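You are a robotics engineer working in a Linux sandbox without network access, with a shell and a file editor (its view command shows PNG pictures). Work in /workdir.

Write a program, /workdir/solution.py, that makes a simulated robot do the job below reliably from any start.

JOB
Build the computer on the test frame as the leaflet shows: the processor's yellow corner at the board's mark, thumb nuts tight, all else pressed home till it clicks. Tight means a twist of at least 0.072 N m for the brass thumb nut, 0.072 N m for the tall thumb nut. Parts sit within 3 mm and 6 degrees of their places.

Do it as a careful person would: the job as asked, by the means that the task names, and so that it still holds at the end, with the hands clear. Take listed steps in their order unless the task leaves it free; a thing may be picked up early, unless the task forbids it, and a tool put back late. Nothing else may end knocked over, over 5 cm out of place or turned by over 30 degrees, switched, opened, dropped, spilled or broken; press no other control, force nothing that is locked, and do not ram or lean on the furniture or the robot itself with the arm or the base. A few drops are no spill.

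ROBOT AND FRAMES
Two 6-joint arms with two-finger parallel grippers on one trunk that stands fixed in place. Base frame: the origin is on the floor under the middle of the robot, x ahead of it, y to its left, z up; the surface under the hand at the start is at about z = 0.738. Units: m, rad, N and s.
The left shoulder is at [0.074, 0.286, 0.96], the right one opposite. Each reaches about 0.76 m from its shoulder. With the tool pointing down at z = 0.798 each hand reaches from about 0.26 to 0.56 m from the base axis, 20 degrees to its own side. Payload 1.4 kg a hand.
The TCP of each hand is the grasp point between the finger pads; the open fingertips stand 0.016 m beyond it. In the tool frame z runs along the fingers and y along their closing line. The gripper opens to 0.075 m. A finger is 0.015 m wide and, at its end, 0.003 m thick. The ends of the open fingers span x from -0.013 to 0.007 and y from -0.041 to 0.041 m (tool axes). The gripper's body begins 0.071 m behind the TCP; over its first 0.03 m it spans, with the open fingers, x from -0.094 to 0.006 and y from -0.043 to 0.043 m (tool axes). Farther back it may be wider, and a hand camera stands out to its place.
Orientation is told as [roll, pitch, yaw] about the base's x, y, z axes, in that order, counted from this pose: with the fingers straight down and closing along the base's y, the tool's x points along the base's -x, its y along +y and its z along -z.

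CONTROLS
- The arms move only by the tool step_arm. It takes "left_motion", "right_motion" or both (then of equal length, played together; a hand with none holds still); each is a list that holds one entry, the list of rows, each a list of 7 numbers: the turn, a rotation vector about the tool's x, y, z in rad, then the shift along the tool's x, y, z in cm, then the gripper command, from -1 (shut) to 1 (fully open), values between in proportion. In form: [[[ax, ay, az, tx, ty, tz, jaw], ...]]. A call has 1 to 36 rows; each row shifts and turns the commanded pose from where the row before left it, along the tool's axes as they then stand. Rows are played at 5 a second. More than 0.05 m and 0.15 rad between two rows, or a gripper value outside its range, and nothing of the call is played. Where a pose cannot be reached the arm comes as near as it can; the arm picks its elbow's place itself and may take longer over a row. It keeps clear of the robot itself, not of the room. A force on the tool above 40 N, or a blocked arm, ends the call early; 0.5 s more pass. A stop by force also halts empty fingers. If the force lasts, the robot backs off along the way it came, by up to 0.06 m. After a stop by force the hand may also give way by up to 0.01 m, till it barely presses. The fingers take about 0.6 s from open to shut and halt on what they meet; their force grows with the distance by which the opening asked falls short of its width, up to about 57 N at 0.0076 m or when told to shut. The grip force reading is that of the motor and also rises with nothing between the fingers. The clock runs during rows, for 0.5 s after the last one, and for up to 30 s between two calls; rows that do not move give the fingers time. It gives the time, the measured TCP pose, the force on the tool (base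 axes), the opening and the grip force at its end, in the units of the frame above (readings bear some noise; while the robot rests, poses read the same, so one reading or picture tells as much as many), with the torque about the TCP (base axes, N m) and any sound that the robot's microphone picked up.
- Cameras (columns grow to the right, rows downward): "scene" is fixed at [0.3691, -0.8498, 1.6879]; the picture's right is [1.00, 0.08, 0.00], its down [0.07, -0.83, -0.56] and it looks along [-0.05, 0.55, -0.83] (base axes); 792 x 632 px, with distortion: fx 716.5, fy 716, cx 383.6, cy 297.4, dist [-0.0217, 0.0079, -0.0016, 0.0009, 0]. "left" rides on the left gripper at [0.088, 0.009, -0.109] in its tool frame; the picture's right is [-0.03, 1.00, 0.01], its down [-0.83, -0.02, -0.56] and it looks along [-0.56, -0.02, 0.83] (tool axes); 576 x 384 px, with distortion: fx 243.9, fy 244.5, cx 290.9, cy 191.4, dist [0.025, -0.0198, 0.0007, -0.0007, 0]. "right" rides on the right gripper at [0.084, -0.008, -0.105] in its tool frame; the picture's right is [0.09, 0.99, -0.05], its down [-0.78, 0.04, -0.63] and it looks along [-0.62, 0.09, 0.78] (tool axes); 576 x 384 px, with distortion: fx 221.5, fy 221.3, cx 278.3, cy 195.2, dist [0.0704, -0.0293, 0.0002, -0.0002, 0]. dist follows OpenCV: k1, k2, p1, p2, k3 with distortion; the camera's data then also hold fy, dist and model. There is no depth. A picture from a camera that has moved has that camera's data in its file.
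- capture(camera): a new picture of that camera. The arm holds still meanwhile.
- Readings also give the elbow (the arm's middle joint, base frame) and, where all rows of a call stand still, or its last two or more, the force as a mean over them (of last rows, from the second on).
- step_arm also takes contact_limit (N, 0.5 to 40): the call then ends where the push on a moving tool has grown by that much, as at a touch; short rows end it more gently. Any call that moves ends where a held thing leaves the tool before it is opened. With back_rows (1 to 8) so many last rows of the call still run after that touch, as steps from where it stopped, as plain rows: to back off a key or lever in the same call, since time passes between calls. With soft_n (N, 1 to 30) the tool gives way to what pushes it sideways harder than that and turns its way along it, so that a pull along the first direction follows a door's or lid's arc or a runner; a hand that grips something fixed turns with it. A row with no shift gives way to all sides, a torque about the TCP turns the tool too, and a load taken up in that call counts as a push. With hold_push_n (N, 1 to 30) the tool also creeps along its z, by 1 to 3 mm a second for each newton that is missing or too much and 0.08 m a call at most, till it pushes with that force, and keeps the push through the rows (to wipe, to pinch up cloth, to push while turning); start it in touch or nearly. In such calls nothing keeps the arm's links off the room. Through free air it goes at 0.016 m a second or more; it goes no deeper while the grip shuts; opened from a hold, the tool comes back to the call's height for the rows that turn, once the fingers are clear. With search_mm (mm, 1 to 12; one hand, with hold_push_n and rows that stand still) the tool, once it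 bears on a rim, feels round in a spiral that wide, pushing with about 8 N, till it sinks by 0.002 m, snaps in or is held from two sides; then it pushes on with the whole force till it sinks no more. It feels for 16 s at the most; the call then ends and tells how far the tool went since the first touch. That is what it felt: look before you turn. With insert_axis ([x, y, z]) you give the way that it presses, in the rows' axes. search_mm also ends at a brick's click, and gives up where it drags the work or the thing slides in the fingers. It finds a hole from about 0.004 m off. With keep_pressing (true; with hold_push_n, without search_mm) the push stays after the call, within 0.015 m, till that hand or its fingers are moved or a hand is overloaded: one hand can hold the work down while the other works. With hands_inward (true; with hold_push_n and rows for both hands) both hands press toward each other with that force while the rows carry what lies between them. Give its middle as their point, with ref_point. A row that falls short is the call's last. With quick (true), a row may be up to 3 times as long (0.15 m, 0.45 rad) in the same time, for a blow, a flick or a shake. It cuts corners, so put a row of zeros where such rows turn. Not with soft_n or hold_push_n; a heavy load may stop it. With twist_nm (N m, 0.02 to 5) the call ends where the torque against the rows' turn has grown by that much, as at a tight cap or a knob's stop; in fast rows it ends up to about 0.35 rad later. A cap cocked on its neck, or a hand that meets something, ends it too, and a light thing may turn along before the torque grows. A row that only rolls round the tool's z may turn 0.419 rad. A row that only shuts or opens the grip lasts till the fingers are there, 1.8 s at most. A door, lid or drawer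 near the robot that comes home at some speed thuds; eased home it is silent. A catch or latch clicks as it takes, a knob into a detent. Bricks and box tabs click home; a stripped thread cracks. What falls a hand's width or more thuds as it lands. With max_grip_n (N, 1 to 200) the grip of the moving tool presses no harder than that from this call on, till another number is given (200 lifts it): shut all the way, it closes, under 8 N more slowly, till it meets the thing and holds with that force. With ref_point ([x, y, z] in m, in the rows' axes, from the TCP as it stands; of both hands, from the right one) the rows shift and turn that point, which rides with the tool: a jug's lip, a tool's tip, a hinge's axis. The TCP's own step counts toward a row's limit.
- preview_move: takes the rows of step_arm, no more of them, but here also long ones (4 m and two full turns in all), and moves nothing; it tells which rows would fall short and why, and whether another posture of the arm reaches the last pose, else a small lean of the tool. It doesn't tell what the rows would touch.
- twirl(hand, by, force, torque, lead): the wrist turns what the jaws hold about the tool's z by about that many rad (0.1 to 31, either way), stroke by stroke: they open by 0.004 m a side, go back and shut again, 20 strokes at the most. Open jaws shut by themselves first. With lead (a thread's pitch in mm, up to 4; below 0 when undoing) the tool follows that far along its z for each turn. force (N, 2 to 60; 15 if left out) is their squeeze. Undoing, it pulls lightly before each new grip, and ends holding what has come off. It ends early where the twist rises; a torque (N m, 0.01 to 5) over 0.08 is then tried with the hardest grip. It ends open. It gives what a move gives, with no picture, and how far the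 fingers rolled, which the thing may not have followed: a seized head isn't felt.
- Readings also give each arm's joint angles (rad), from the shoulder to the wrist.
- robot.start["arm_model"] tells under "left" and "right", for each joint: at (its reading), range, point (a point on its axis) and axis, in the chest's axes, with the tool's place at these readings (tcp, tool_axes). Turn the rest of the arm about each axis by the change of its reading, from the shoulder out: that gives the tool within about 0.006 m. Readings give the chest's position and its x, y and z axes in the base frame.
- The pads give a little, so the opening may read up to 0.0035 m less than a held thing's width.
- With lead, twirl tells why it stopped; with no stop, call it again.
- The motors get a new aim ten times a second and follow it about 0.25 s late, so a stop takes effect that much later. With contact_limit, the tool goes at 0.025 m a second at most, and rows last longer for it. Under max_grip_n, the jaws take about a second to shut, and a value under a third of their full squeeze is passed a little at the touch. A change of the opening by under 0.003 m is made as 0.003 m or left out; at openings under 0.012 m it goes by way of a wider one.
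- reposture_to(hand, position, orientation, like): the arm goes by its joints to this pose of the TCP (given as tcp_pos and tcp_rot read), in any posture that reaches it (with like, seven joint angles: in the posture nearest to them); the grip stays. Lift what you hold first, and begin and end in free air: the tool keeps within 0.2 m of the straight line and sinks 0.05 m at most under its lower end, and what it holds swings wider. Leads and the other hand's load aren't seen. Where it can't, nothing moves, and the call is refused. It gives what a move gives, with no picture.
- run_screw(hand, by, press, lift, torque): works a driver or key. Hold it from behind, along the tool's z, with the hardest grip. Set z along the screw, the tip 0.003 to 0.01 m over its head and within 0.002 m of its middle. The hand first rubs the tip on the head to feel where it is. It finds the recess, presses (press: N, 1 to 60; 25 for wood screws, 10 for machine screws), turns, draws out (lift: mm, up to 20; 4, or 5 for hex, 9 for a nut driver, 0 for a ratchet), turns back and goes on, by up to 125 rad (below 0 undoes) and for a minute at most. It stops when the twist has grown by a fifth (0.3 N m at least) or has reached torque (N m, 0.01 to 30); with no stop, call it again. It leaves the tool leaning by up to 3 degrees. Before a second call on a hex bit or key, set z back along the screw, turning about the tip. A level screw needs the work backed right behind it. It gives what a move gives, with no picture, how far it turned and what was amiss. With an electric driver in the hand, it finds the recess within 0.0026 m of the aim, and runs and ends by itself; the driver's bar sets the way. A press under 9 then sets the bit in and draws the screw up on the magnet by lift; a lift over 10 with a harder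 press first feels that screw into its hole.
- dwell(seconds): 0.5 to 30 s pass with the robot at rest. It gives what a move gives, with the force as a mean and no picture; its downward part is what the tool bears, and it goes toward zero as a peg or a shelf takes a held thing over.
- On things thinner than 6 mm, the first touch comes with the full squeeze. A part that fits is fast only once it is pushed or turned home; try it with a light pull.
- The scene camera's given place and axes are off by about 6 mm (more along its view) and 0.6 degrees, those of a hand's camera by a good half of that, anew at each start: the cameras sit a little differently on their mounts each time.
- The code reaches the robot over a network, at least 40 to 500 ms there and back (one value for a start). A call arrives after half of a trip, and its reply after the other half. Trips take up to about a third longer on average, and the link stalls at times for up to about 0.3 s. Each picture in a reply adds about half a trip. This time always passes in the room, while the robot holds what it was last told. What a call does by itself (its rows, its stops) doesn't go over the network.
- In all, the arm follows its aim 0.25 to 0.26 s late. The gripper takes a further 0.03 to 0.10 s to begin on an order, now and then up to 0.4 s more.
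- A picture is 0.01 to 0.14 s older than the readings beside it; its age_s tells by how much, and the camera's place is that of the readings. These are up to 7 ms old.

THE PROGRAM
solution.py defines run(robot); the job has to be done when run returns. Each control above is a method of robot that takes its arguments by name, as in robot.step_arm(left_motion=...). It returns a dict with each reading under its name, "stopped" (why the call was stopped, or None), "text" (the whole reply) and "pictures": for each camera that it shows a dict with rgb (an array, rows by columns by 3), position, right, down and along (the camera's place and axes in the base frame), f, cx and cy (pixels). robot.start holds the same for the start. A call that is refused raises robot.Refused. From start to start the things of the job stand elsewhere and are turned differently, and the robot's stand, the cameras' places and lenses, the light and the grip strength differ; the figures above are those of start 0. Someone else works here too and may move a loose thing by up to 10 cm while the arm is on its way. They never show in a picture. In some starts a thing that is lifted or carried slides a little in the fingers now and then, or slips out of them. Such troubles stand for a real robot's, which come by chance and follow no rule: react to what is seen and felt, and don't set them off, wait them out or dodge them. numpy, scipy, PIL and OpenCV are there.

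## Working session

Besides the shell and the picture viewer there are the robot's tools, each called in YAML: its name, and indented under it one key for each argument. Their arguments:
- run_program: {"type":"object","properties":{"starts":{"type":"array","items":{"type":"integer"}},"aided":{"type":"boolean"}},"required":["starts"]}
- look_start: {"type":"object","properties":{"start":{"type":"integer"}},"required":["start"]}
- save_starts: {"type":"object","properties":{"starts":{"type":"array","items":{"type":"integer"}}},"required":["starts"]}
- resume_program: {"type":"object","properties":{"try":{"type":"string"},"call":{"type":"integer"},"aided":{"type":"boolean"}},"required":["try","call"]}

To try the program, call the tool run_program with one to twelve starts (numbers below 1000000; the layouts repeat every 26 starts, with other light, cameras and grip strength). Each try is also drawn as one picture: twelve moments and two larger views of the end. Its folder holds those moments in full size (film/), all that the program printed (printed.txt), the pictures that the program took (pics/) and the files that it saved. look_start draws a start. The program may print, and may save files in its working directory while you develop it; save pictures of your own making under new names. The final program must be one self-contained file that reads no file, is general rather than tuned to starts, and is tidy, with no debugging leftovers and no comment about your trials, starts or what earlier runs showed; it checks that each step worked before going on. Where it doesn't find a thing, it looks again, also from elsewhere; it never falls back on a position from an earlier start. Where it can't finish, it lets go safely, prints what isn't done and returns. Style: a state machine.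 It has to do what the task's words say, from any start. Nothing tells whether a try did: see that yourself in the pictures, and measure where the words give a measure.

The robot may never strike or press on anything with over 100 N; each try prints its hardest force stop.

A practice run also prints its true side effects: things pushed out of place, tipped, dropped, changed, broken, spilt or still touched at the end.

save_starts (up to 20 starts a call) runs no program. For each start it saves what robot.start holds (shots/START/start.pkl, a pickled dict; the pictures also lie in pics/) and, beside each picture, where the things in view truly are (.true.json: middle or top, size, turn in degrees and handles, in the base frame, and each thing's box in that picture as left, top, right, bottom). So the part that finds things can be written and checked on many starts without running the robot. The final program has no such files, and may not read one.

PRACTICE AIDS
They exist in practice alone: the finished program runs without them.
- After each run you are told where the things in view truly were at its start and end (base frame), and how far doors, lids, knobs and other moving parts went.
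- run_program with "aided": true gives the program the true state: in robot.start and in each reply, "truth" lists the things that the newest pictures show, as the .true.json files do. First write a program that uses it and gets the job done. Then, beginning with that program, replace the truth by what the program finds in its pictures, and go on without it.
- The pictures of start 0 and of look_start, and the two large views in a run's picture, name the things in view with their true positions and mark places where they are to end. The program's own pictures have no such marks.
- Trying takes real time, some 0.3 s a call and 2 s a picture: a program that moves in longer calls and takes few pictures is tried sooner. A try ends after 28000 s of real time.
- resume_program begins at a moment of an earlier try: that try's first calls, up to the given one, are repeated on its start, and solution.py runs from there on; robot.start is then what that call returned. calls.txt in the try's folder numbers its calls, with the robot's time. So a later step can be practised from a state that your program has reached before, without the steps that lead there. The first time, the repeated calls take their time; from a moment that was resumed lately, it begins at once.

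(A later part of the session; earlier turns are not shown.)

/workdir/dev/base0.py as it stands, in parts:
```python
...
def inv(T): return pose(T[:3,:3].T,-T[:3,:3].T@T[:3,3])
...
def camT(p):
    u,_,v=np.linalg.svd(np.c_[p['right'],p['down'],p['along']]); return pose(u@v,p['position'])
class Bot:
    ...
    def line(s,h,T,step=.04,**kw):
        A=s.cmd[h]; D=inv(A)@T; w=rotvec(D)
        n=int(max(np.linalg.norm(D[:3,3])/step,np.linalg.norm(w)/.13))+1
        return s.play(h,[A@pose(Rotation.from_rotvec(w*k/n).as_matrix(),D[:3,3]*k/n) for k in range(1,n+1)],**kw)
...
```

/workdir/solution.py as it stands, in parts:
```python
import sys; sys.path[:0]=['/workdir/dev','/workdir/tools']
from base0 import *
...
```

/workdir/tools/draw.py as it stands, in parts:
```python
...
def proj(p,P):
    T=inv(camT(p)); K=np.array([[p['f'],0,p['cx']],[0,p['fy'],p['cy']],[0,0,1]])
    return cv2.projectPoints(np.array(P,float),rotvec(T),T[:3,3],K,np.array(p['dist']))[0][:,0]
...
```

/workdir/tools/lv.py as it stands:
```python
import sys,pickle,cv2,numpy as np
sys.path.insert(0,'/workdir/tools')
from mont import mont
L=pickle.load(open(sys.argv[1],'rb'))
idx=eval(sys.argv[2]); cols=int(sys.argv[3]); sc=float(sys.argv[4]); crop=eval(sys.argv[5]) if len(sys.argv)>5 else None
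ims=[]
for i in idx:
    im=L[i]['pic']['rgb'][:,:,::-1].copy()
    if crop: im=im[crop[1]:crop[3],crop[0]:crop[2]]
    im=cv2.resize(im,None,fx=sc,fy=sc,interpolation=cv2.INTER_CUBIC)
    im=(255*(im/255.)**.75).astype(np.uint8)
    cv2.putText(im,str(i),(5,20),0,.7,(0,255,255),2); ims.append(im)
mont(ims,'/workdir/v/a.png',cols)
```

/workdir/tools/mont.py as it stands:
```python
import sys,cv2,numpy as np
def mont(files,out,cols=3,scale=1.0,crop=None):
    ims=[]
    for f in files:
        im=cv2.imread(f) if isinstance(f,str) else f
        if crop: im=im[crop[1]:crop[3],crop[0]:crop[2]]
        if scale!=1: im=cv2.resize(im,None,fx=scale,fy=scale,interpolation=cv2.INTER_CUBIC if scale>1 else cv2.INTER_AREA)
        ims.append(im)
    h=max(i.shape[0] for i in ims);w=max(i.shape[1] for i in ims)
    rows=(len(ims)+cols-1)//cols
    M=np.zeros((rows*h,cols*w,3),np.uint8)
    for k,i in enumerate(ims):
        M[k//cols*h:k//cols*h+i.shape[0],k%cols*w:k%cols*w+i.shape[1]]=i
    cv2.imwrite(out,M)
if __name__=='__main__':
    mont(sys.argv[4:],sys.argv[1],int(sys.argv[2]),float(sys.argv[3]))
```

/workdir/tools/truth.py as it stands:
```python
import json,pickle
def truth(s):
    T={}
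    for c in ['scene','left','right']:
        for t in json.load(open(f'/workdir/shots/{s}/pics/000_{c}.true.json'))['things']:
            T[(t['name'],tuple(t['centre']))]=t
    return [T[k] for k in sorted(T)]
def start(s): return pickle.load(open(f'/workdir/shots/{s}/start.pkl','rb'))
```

run_program:
  starts: [23,5]
  aided: true

```text
start 23: the program ran to its end; ended at 295 s after 302 calls; force stops 0; side effects: none; picture: runs/007_start23/film.png
truly, at the start (base frame, m): test frame middle [0.469, 0.077, 0.752], turned -2.0 degrees; mainboard middle [0.554, 0.351, 0.75], turned 7.0 degrees; processor middle [0.398, -0.119, 0.748], turned 99.0 degrees; heat sink middle [0.715, -0.247, 0.752], turned 69.0 degrees; brass thumb nut middle [0.338, 0.227, 0.74], turned 171.0 degrees; brass thumb nut middle [0.403, 0.423, 0.74], turned -65.0 degrees; brass thumb nut middle [0.342, -0.202, 0.74], turned 95.0 degrees; brass thumb nut middle [0.513, 0.463, 0.74], turned -157.0 degrees; storage module middle [0.41, -0.397, 0.741], turned 39.0 degrees; tall thumb nut middle [0.404, -0.252, 0.74], turned 62.0 degrees; tall thumb nut middle [0.363, 0.347, 0.74], turned -6.0 degrees; cooling fan middle [0.31, -0.298, 0.741], turned -76.0 degrees; fan guard middle [0.429, -0.326, 0.739], turned 144.0 degrees; memory module middle [0.553, -0.212, 0.754], turned 79.0 degrees; memory module middle [0.605, -0.218, 0.754], turned -113.0 degrees; network card middle [0.496, -0.064, 0.739], turned -23.0 degrees
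truly, at the end (base frame, m): test frame middle [0.469, 0.077, 0.752], turned -2.0 degrees; mainboard middle [0.554, 0.351, 0.75], turned 7.0 degrees; processor middle [0.398, -0.119, 0.748], turned 99.0 degrees; heat sink middle [0.715, -0.247, 0.752], turned 69.0 degrees; brass thumb nut middle [0.338, 0.227, 0.74], turned 171.0 degrees; brass thumb nut middle [0.403, 0.423, 0.74], turned -65.0 degrees; brass thumb nut middle [0.311, -0.148, 0.74], turned -160.0 degrees; brass thumb nut middle [0.513, 0.463, 0.74], turned -157.0 degrees; storage module middle [0.41, -0.397, 0.741], turned 39.0 degrees; tall thumb nut middle [0.404, -0.252, 0.74], turned 62.0 degrees; tall thumb nut middle [0.363, 0.347, 0.74], turned -6.0 degrees; cooling fan middle [0.31, -0.298, 0.741], turned -76.0 degrees; fan guard middle [0.429, -0.326, 0.739], turned 144.0 degrees; memory module middle [0.553, -0.212, 0.754], turned 79.0 degrees; memory module middle [0.605, -0.218, 0.754], turned -113.0 degrees; network card middle [0.496, -0.064, 0.739], turned -23.0 degrees
.2919 -0.9018 -0.3187] 0.09 [-2.63  3.81  1.57  0.56  0.2  -0.1 ]
69 storage module [ 0.164  -0.5982 -0.7844] 0.1 [ 3.9  -2.05  8.32 -0.87 -0.85 -0.32]
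70 storage module [ 0.8374 -0.4441 -0.3187] 0.09 [ 1.38 -3.05  5.27 -0.15 -0.27 -0.55]
71 storage module [ 0.9269  0.1981 -0.3187] 0.09 [ 4.15 -1.02  5.27 -0.24 -0.57 -0.34]
72 storage module [ 0.1144  0.103  -0.9881] 0.13 [ 3.49 -2.51  8.14  0.06 -0.83 -0.41]
73 storage module [ 0.5539  0.7805 -0.2899] 0.1 [ 2.67 -2.33  6.49 -1.07 -0.52  0.11]

start 5: the program ran to its end; ended at 39 s after 46 calls; force stops 0; side effects: none; picture: runs/007_start5/film.png
truly, at the start (base frame, m): test frame middle [0.476, -0.232, 0.749], turned -119.0 degrees; mainboard middle [0.616, -0.018, 0.747], turned -137.0 degrees; processor middle [0.231, -0.306, 0.745], turned -134.0 degrees; heat sink middle [0.333, -0.639, 0.749], turned 153.0 degrees; brass thumb nut middle [0.19, -0.366, 0.738], turned 71.0 degrees; brass thumb nut middle [0.448, 0.066, 0.738], turned 2.0 degrees; brass thumb nut middle [0.452, 0.132, 0.738], turned -129.0 degrees; brass thumb nut middle [0.619, 0.129, 0.738], turned 99.0 degrees; storage module middle [0.106, -0.472, 0.739], turned 75.0 degrees; tall thumb nut middle [0.274, -0.477, 0.738], turned 110.0 degrees; tall thumb nut middle [0.394, 0.037, 0.738], turned -141.0 degrees; cooling fan middle [0.324, -0.155, 0.739], turned 18.0 degrees; fan guard middle [0.296, -0.411, 0.737], turned 156.0 degrees; memory module middle [0.397, -0.446, 0.751], turned 65.0 degrees; memory module middle [0.425, -0.459, 0.751], turned 65.0 degrees; network card middle [0.523, -0.517, 0.736], turned -57.0 degrees
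truly, at the end (base frame, m): test frame middle [0.476, -0.232, 0.749], turned -119.0 degrees; mainboard middle [0.616, -0.018, 0.747], turned -137.0 degrees; processor middle [0.231, -0.306, 0.745], turned -134.0 degrees; heat sink middle [0.333, -0.639, 0.749], turned 153.0 degrees; brass thumb nut middle [0.19, -0.366, 0.738], turned 71.0 degrees; brass thumb nut middle [0.448, 0.066, 0.738], turned 2.0 degrees; brass thumb nut middle [0.452, 0.132, 0.738], turned -129.0 degrees; brass thumb nut middle [0.619, 0.129, 0.738], turned 99.0 degrees; storage module middle [0.106, -0.472, 0.739], turned 75.0 degrees; tall thumb nut middle [0.274, -0.477, 0.738], turned 110.0 degrees; tall thumb nut middle [0.394, 0.037, 0.738], turned -141.0 degrees; cooling fan middle [0.324, -0.155, 0.739], turned 18.0 degrees; fan guard middle [0.296, -0.411, 0.737], turned 156.0 degrees; memory module middle [0.397, -0.446, 0.751], turned 65.0 degrees; memory module middle [0.425, -0.459, 0.751], turned 65.0 degrees; network card middle [0.523, -0.517, 0.736], turned -57.0 degrees
```

```bash
cd /workdir; ls -la --time-style=full-iso runs/007_start{23,5}/{solution.py,printed.txt};  grep -v '^$' runs/007_start23/printed.txt | awk '{if($2!=p){print $1,$2,$3};p=$2}' | tr '\n' ';'; python3 tools/lv.py runs/007_start5/log.pkl '[0,2,4,6,8,10,12,14,18,20,1,3]' 4 0.62; cp v/a.png v/b.png;  python3 tools/lv.py runs/007_start23/log.pkl 'list(range(0,6))+list(range(18,42))' 6 1.25 '(160,0,420,210)'
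```

```text
-rw-r--r-- 1 agent agent 8222 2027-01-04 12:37:15.490879600 +0000 runs/007_start23/printed.txt
-rw-r--r-- 1 agent agent 1645 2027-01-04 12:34:14.980355641 +0000 runs/007_start23/solution.py
-rw-r--r-- 1 agent agent    0 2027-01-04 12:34:23.292288016 +0000 runs/007_start5/printed.txt
-rw-r--r-- 1 agent agent 1645 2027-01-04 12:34:23.028178187 +0000 runs/007_start5/solution.py
0 brass thumb;6 mainboard [;18 tall thumb;24 cooling fan;30 fan guard;36 heat sink;42 memory module;56 network card;62 processor [;68 storage module;
```

View /workdir/v/b.png

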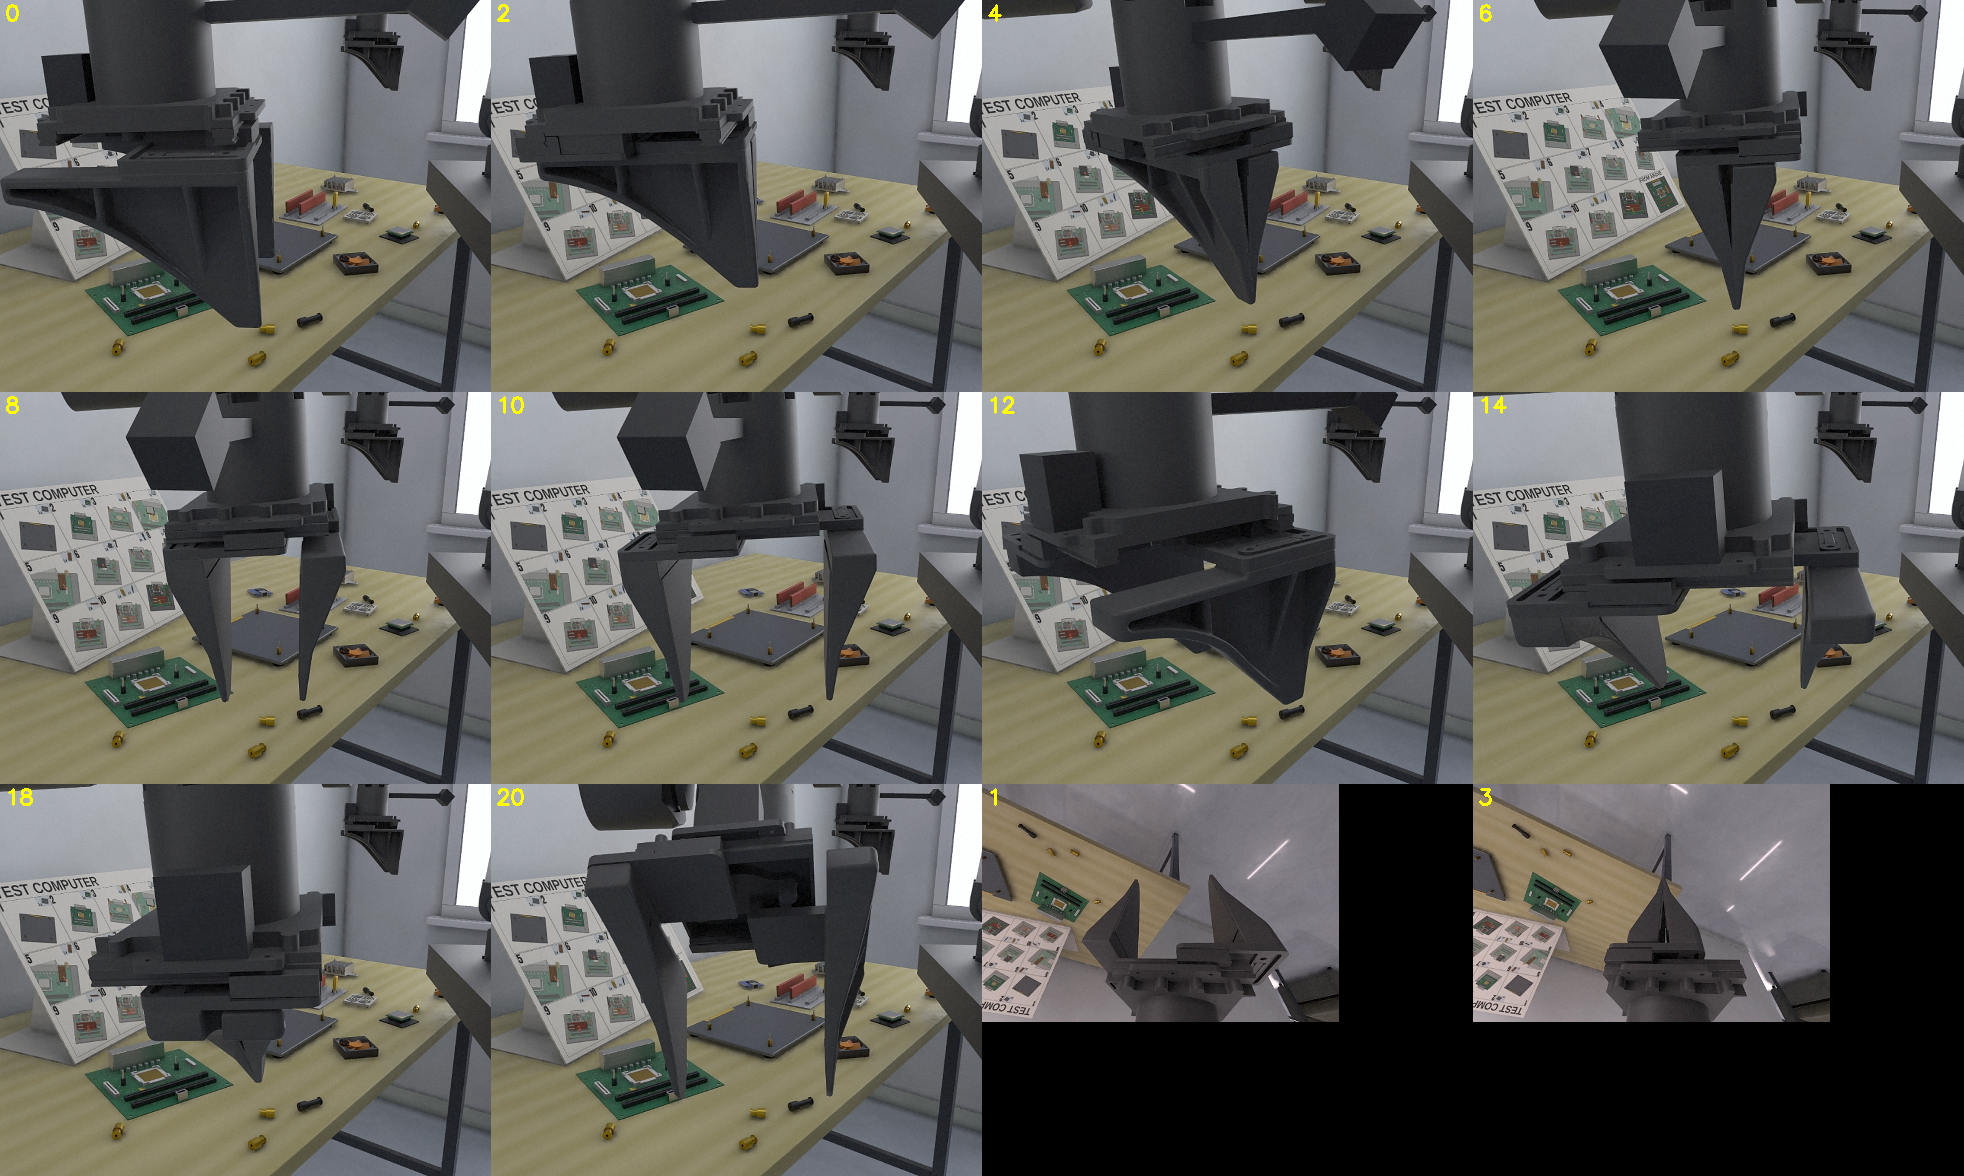

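View /workdir/v/a.png

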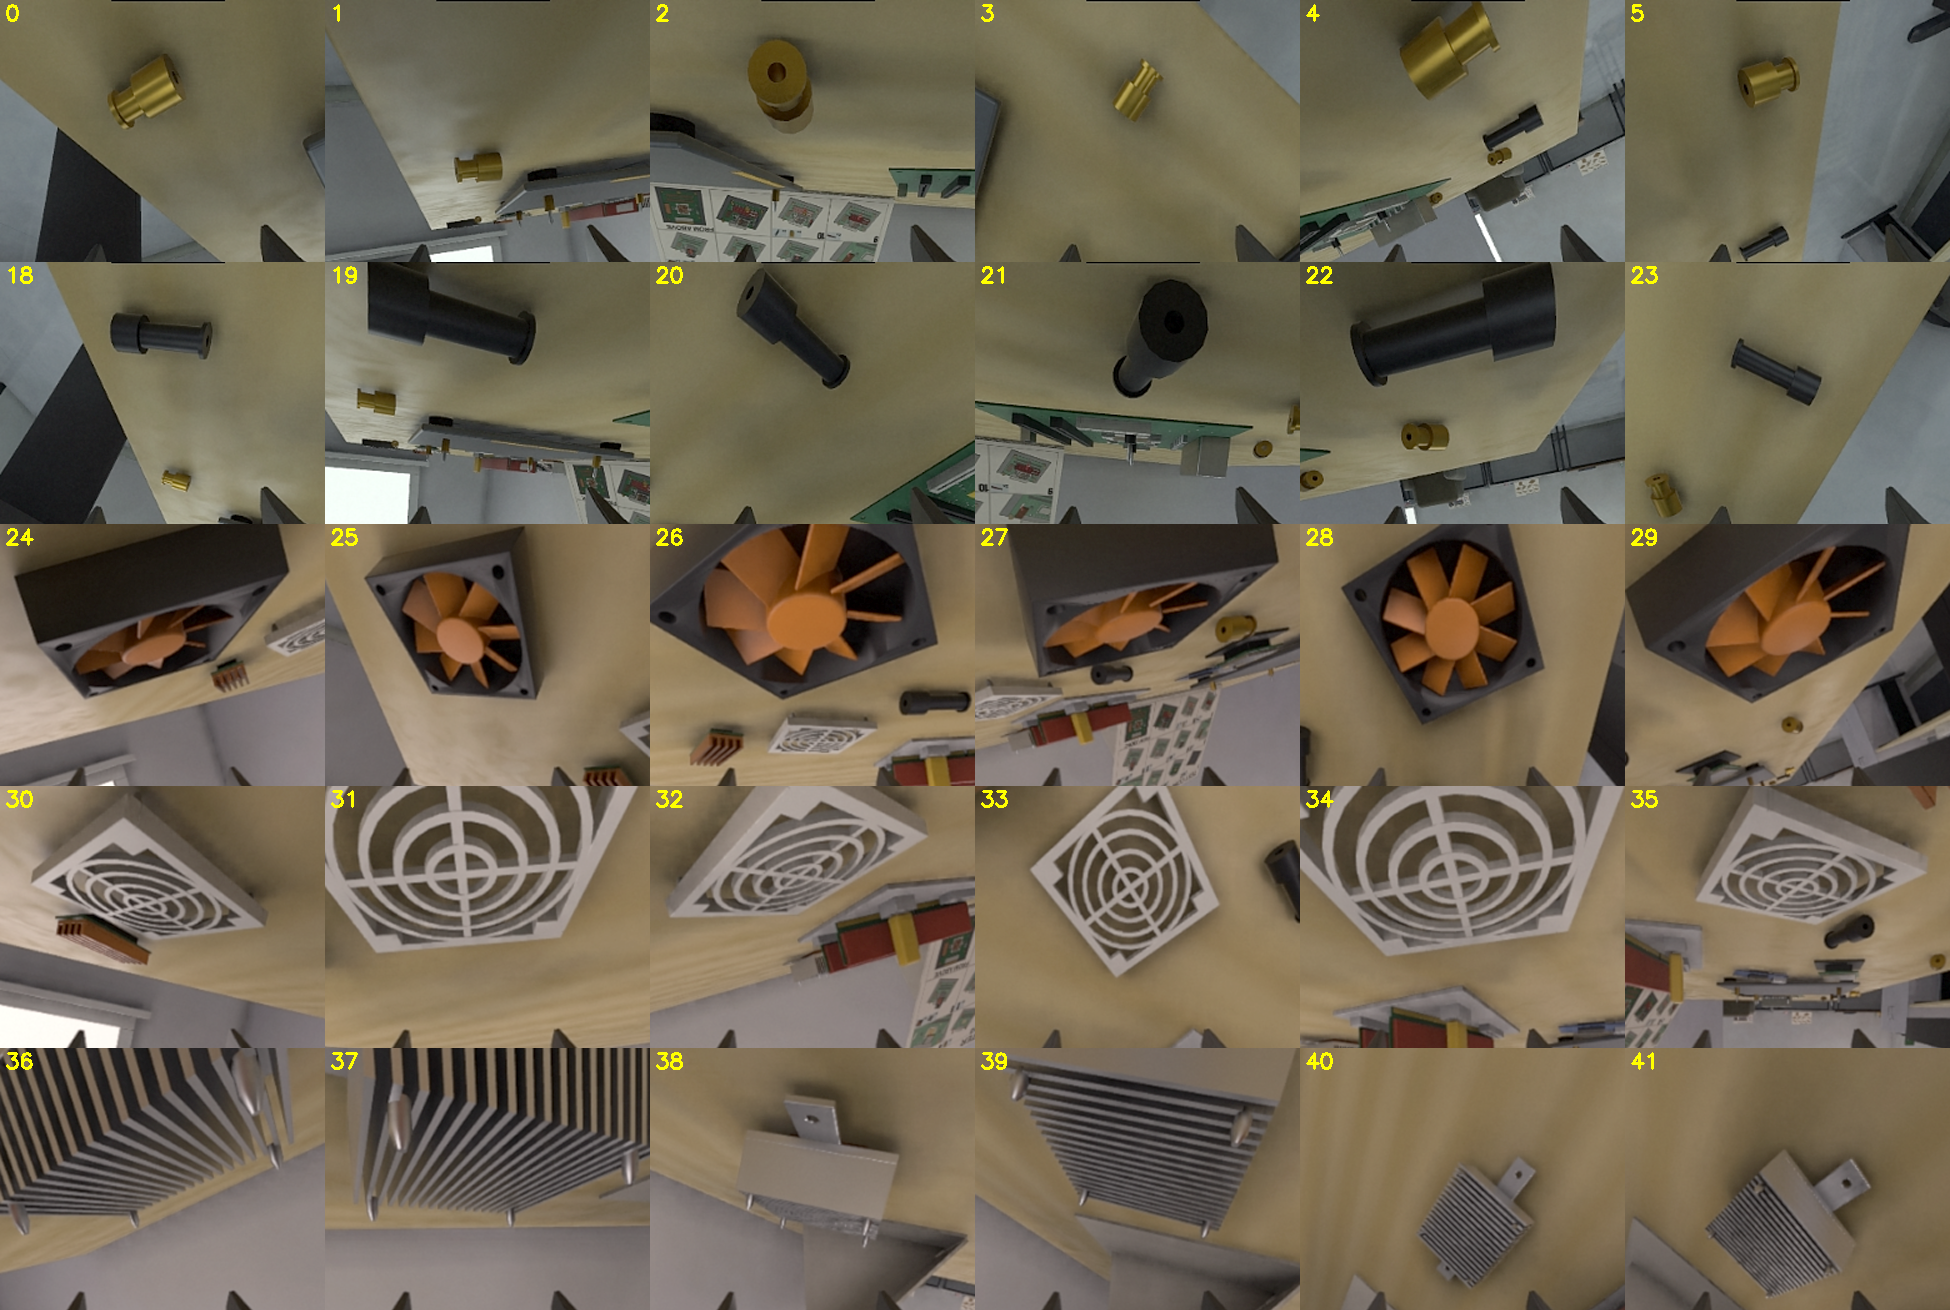

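```bash
cd /workdir; python3 tools/lv.py runs/007_start23/log.pkl '[42,43,44,45,46,47,48,49,50,52,53,55]' 3 1.25 '(30,0,540,230)'; cp v/a.png v/b.png;  python3 tools/lv.py runs/007_start23/log.pkl 'list(range(56,74))' 6 1.25 '(160,0,420,210)'; cp v/a.png v/c.png; python3 tools/lv.py runs/007_start23/log.pkl '[6,7,8,9,10,11,12,13,14,15,16,17]' 4 1.25 '(100,0,490,210)'; python3 tools/mont.py v/a.png 1 1 v/c.png v/a.png
```

```text
(no output)
```

View /workdir/v/b.png

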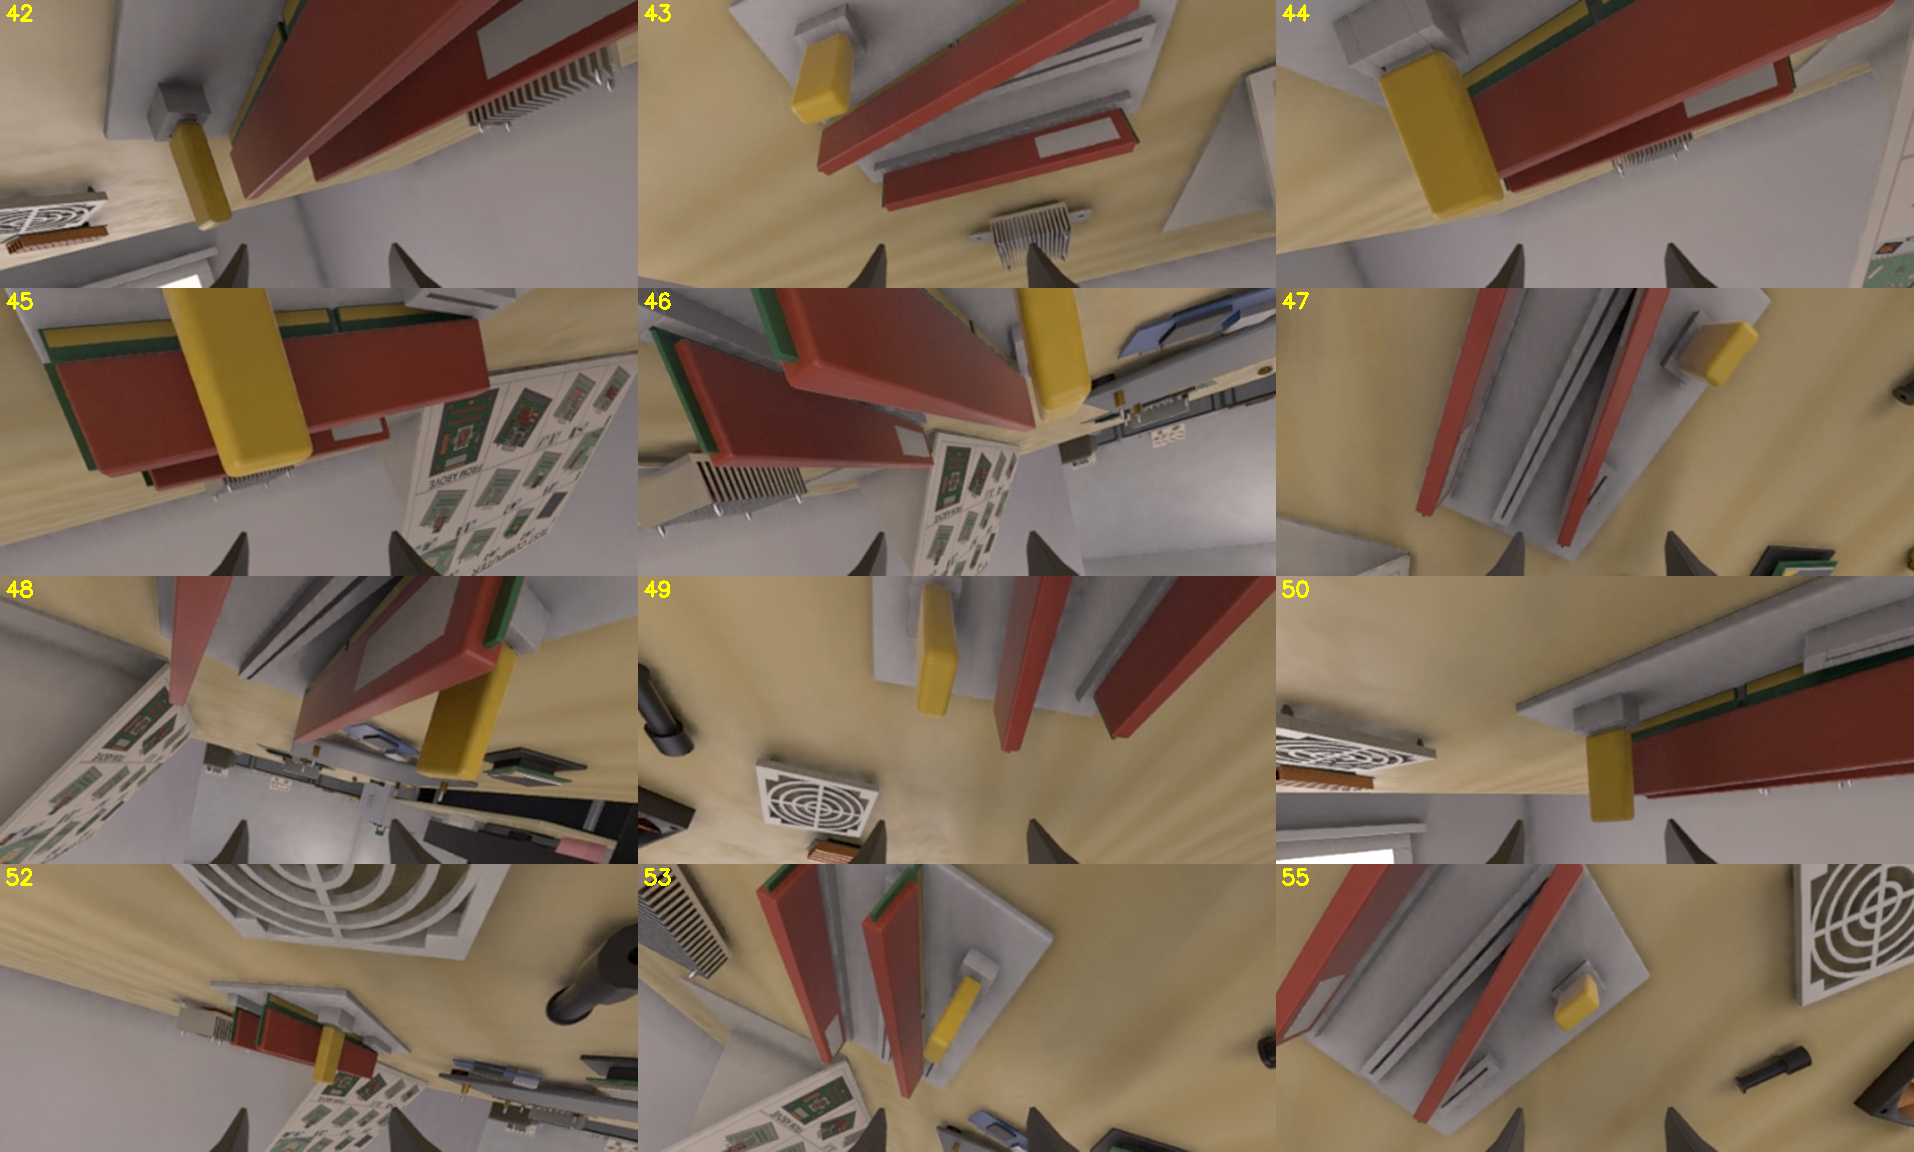

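View /workdir/v/a.png

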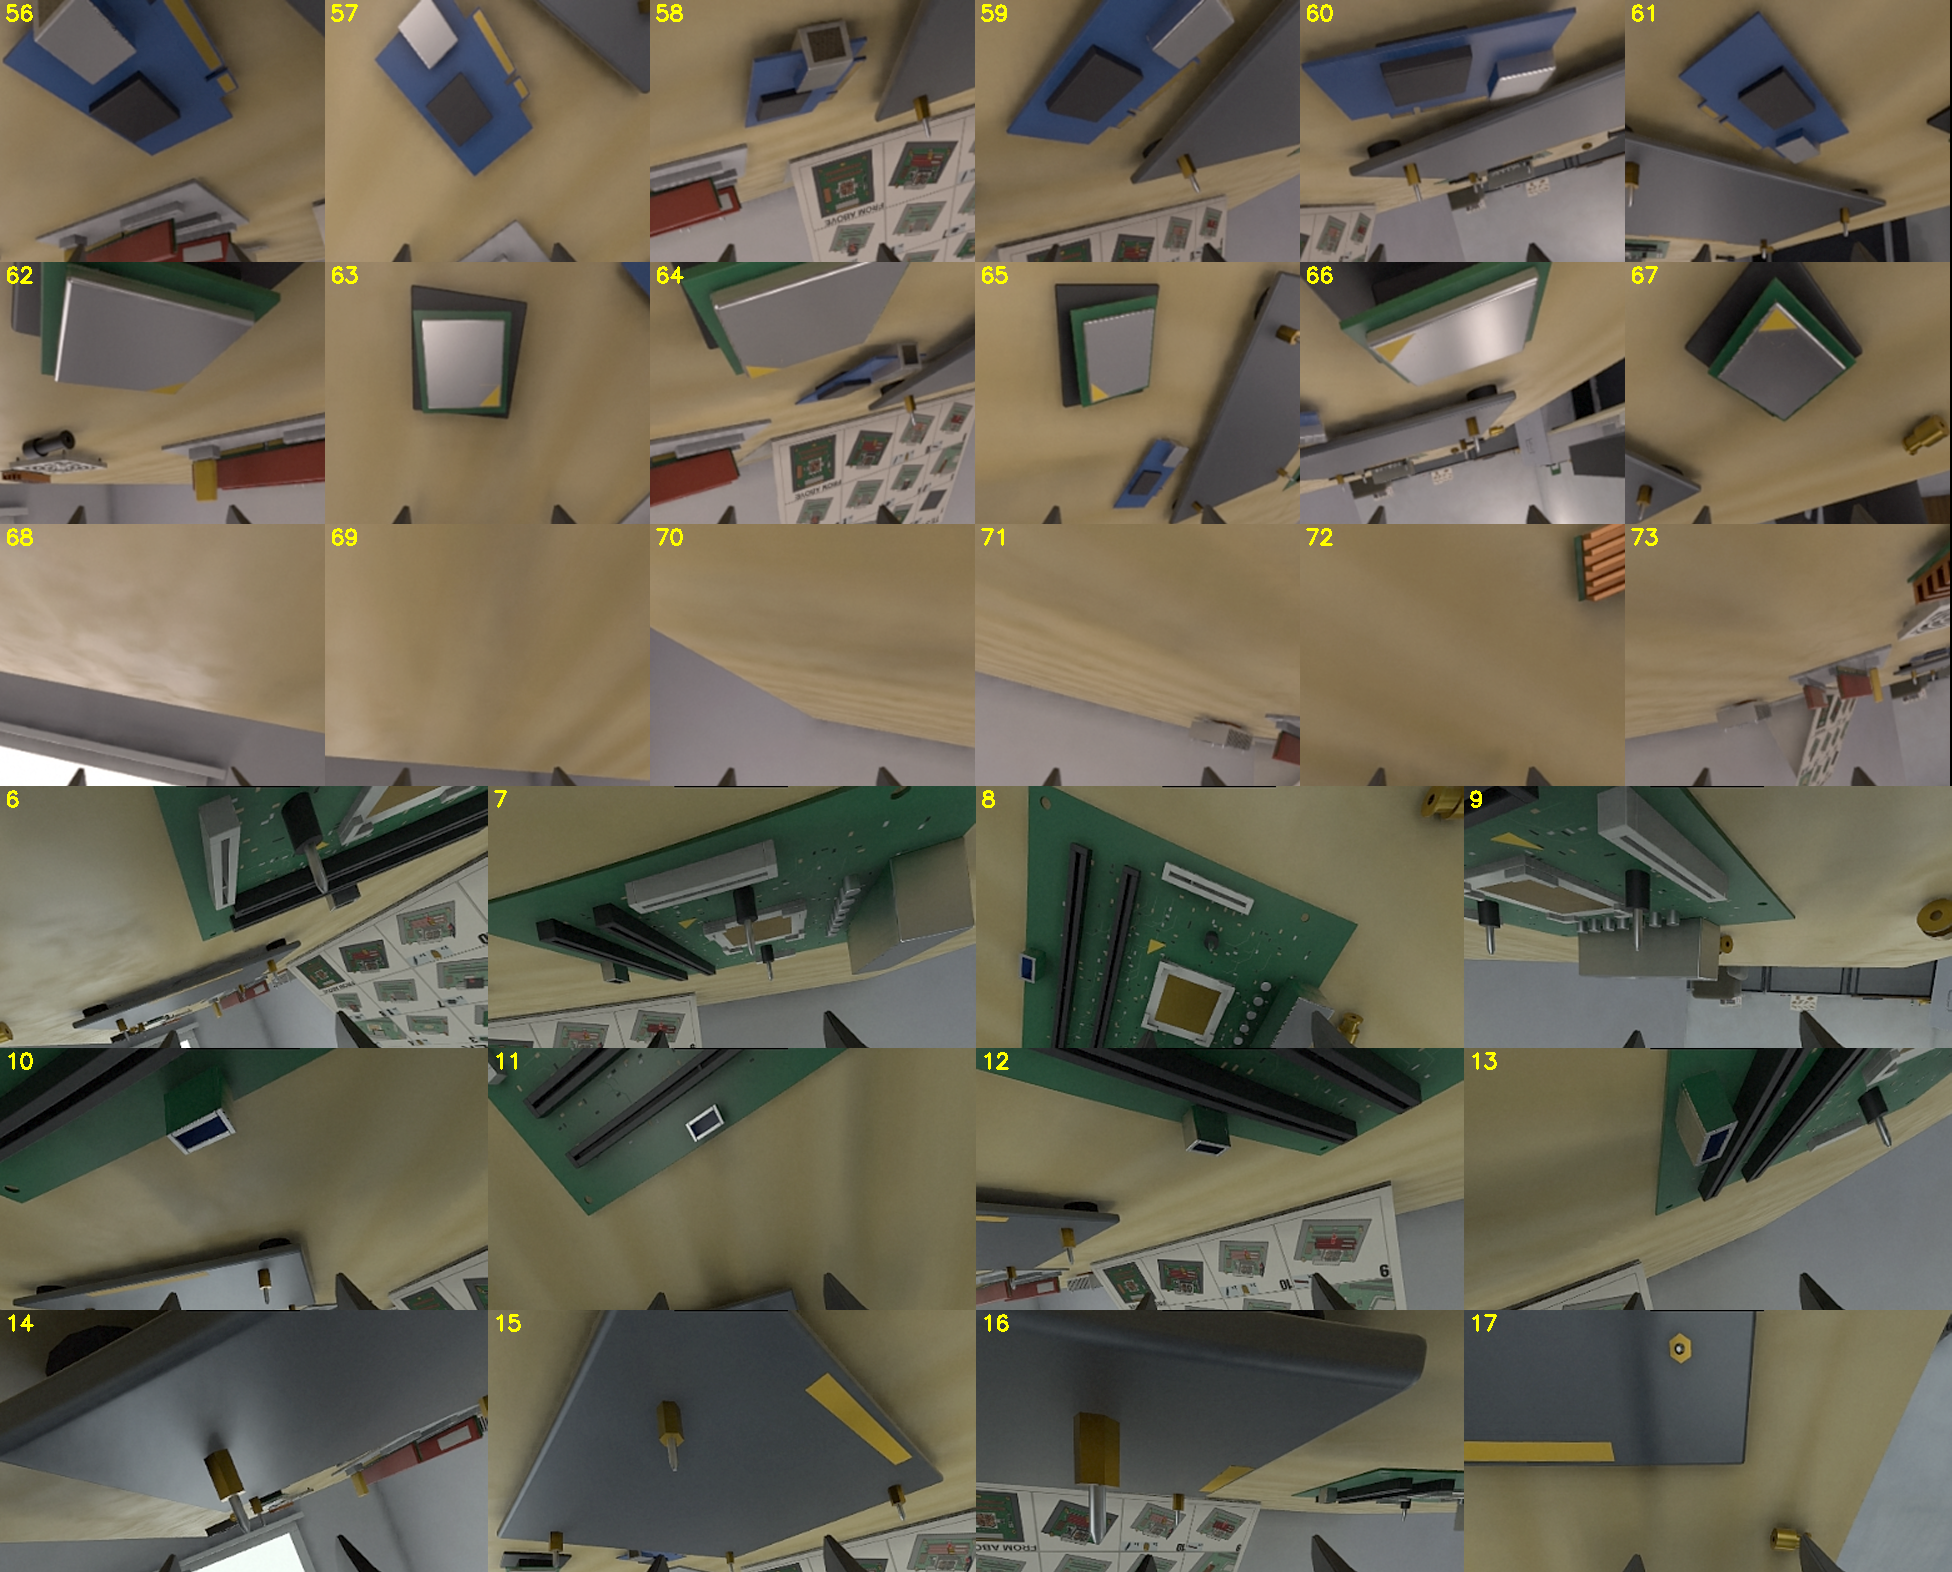

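```bash
cd /workdir; mkdir -p src; cat > src/a_geometry.py <<'E'
import itertools

import cv2
import numpy as np
from scipy.spatial.transform import Rotation

# ---------------------------------------------------------------------------------------------
# Poses
# ---------------------------------------------------------------------------------------------

MM = 1e-3
DEG = np.pi / 180
UP = np.array([0.0, 0.0, 1.0])


def turn(axis, angle):
    """Pose(s) turned about the x (0), y (1) or z (2) axis."""
    angle = np.asarray(angle, float)
    T = np.tile(np.eye(4), angle.shape + (1, 1))
    i, j = (axis + 1) % 3, (axis + 2) % 3
    T[..., i, i] = T[..., j, j] = np.cos(angle)
    T[..., j, i] = np.sin(angle)
    T[..., i, j] = -T[..., j, i]
    return T


def shift(offset):
    """Pose(s) shifted by a vector."""
    offset = np.asarray(offset, float)
    T = np.tile(np.eye(4), offset.shape[:-1] + (1, 1))
    T[..., :3, 3] = offset
    return T


def pose(axes, place):
    T = shift(place)
    T[..., :3, :3] = axes
    return T


def inverse(T):
    axes = np.swapaxes(T[..., :3, :3], -1, -2)
    return pose(axes, -(axes @ T[..., :3, 3:])[..., 0])


def apply(T, points):
    """Points (n x 3) carried by pose(s) T."""
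    return points @ np.swapaxes(T[..., :3, :3], -1, -2) + T[..., None, :3, 3]


def from_twist(twist):
    """Pose from a rotation vector followed by a shift."""
    return pose(cv2.Rodrigues(np.array(twist[:3], float))[0], twist[3:])


def to_twist(T):
    return np.concatenate([Rotation.from_matrix(T[..., :3, :3]).as_rotvec(), T[..., :3, 3]], -1)


def skew(v):
    return np.array([[0, -v[2], v[1]], [v[2], 0, -v[0]], [-v[1], v[0], 0]])


def adjoint(T):
    """Matrix that takes a small twist in T's own axes to the axes in which T is given."""
    A = np.zeros((6, 6))
    A[:3, :3] = A[3:, 3:] = T[:3, :3]
    A[3:, :3] = skew(T[:3, 3]) @ T[:3, :3]
    return A


def norm(v):
    return np.sqrt(np.sum(np.square(v), -1))


def unit(v):
    return v / np.maximum(norm(v), 1e-12)[..., None]
E
cat > tools/ortho.py <<'E'
import sys; sys.path[:0]=['/workdir/dev','/workdir/tools']
from draw import *
def ortho(p,T,z,half,res,C=None,grid=10):
    xs=np.arange(-half,half,res); X,Y=np.meshgrid(xs,-xs)
    P=np.c_[X.ravel(),Y.ravel(),np.full(X.size,z)]*1e-3@T[:3,:3].T+T[:3,3]
    if C is not None: p=dict(p,position=C[:3,3],right=C[:3,0],down=C[:3,1],along=C[:3,2])
    U=proj(p,P).reshape(*X.shape,2).astype(np.float32)
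    im=cv2.remap(p['rgb'][:,:,::-1],U[...,0],U[...,1],cv2.INTER_CUBIC)
    im=(255*(im/255.)**.7).astype(np.uint8); ov=im.copy()
    for g in range(-int(half)//grid*grid,int(half)+1,grid):
        a=int(round((g+half)/res)); cv2.line(ov,(a,0),(a,9999),(255,255,255),1); cv2.line(ov,(0,a),(9999,a),(255,255,255),1)
    im=cv2.addWeighted(im,.75,ov,.25,0)
    for g in range(-int(half)//grid*grid,int(half)+1,grid):
        a=int(round((g+half)/res)); cv2.putText(im,str(g),(a-10,12),0,.35,(0,255,255)); cv2.putText(im,str(-g),(0,a+4),0,.35,(0,255,255))
    return im
def pnp(p,P,U):
    K=np.array([[p['f'],0,p['cx']],[0,p['fy'],p['cy']],[0,0,1]])
    ok,r,t=cv2.solvePnP(np.array(P,float)*1e-3,np.array(U,float),K,np.array(p['dist']),flags=cv2.SOLVEPNP_SQPNP)
    return inv(pose(cv2.Rodrigues(r)[0],t[:,0]))
E
python3 tools/lv.py runs/006_start23/log.pkl '[15,10,28,31]' 2 1.7
```

```text
(no output)
```

View /workdir/v/a.png

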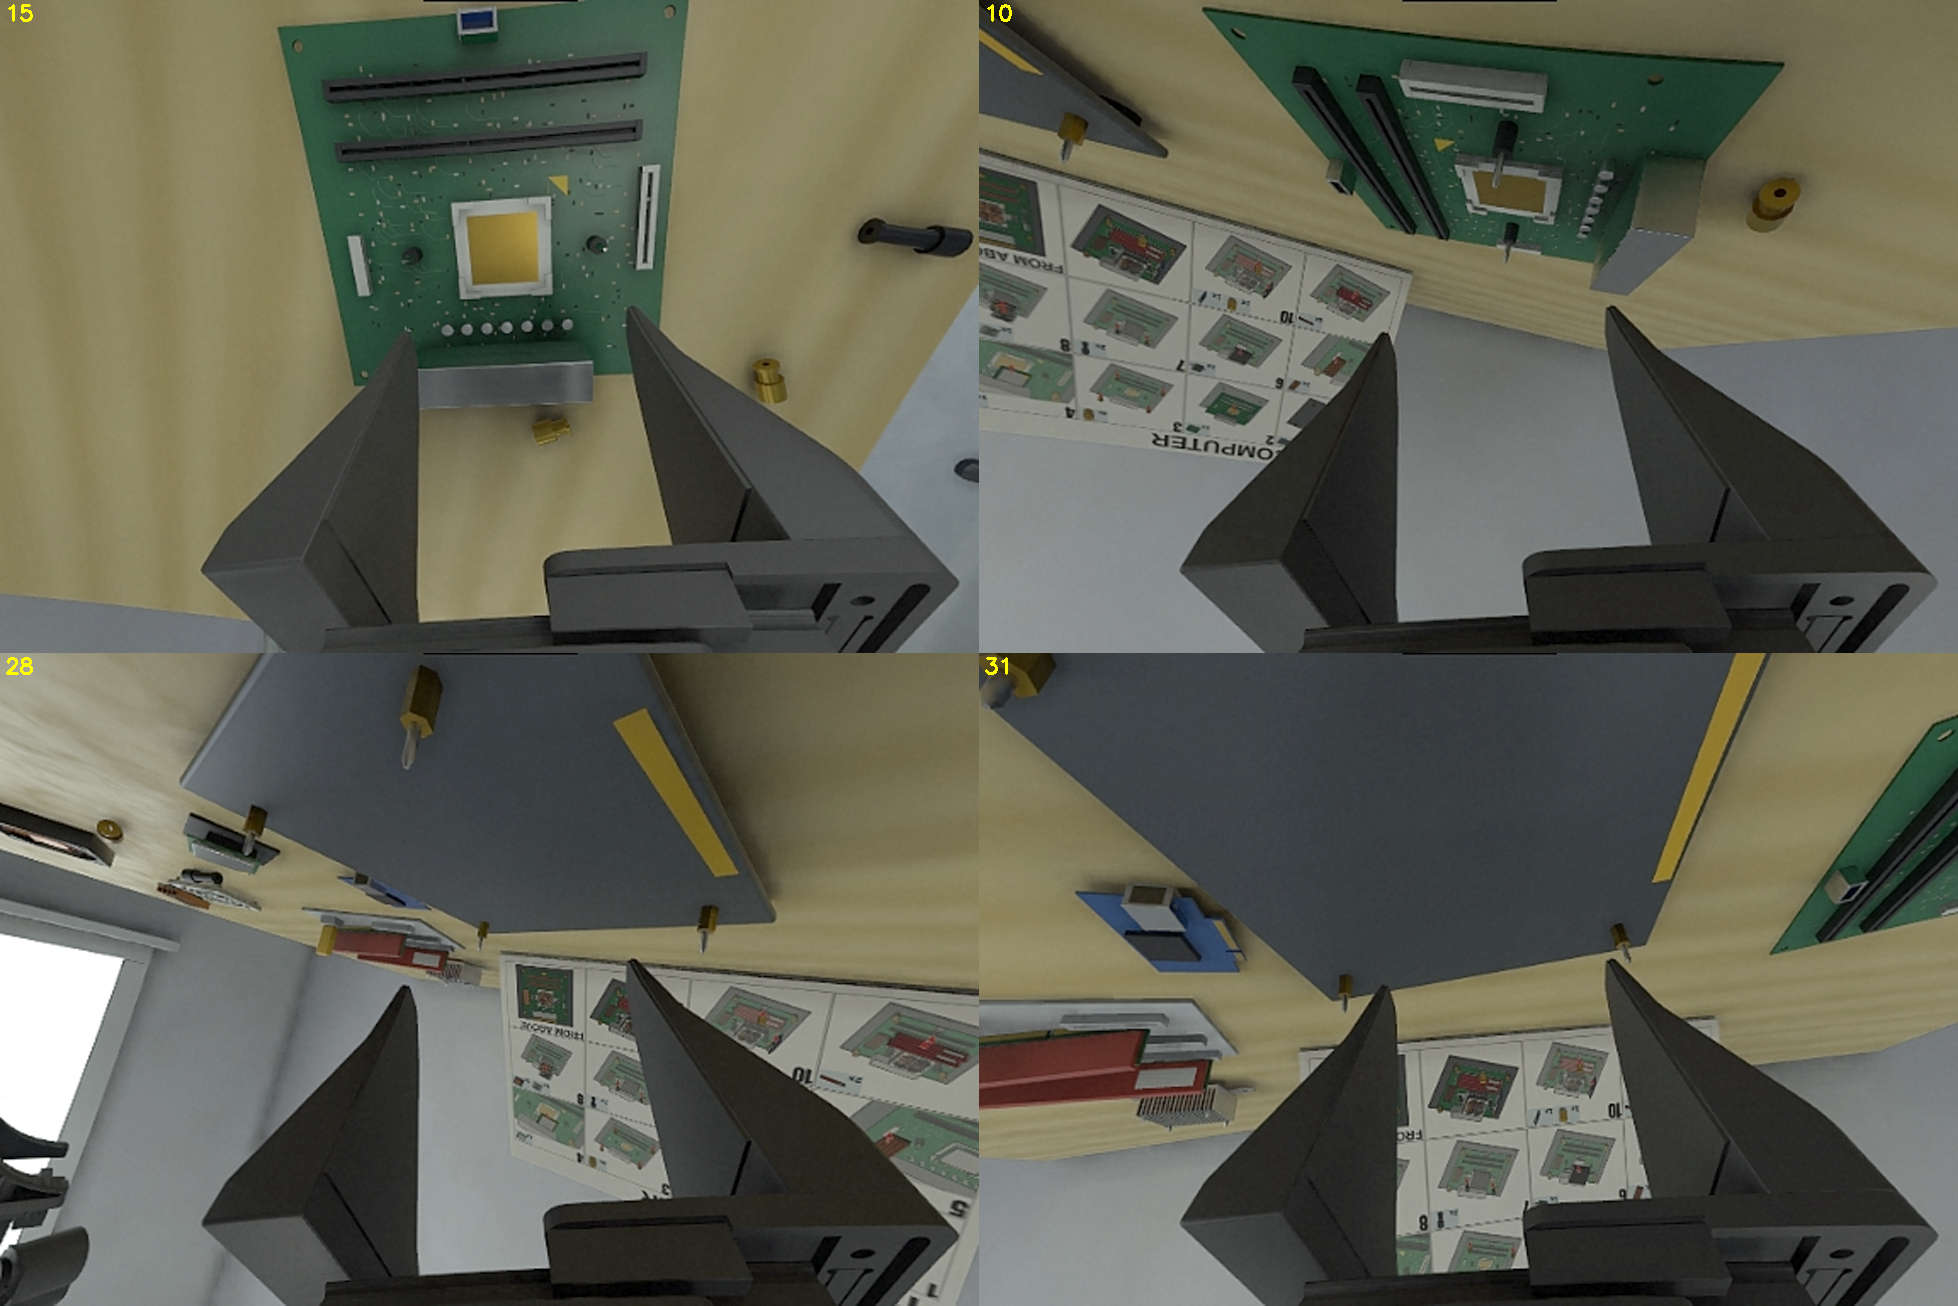

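```bash
cd /workdir; python3 - <<'E'
import sys; sys.path[:0]=['dev','tools']
from ortho import *
L=pickle.load(open('runs/006_start23/log.pkl','rb'))
p=L[15]['pic']
C=pnp(p,[(-78.7,-80,1.6),(78.7,-80,1.6),(85,-85,1.6),(85,85,1.6),(78.7,74.8,1.6)],(np.array([(669,12),(297,46),(278,28),(355,385),(365,373)])+.5)/1.7-.5)
T=pose(rz(np.radians(7)),(.554,.351,.734))
print(C, inv(T)@camT(p))
a=ortho(p,np.eye(4),1.6,90,.2,C)
p=L[10]['pic']
C=pnp(p,[(-78.7,-80,1.6),(-85,-85,1.6),(-85,85,1.6),(-78.7,52,1.6),(85,-85,1.6)],(np.array([(1238-979,34),(1204-979,11),(1783-979,66),(1655-979,80),(1390-979,228)])+.5)/1.7-.5)
print(C, inv(T)@camT(p))
b=ortho(p,np.eye(4),1.6,90,.2,C)
mont([a,b],'v/a.png',2)
E
```

```text
[[-0.9977  0.0577  0.0345 -0.005 ]
 [ 0.066   0.94    0.3346 -0.0166]
 [-0.0131  0.3361 -0.9417  0.2078]
 [ 0.      0.      0.      1.    ]] [[-0.998  -0.0186  0.0598 -0.0095]
 [ 0.0019  0.9456  0.3254 -0.0077]
 [-0.0626  0.3249 -0.9437  0.2131]
 [ 0.      0.      0.      1.    ]]
[[ 0.1201  0.1312  0.9841 -0.1906]
 [ 0.9705  0.1932 -0.1442  0.0347]
 [-0.209   0.9724 -0.1041  0.096 ]
 [ 0.      0.      0.      1.    ]] [[ 0.0934  0.1107  0.9895 -0.1974]
 [ 0.9649  0.2349 -0.1173  0.0407]
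 [-0.2454  0.9657 -0.0849  0.1006]
 [ 0.      0.      0.      1.    ]]
```

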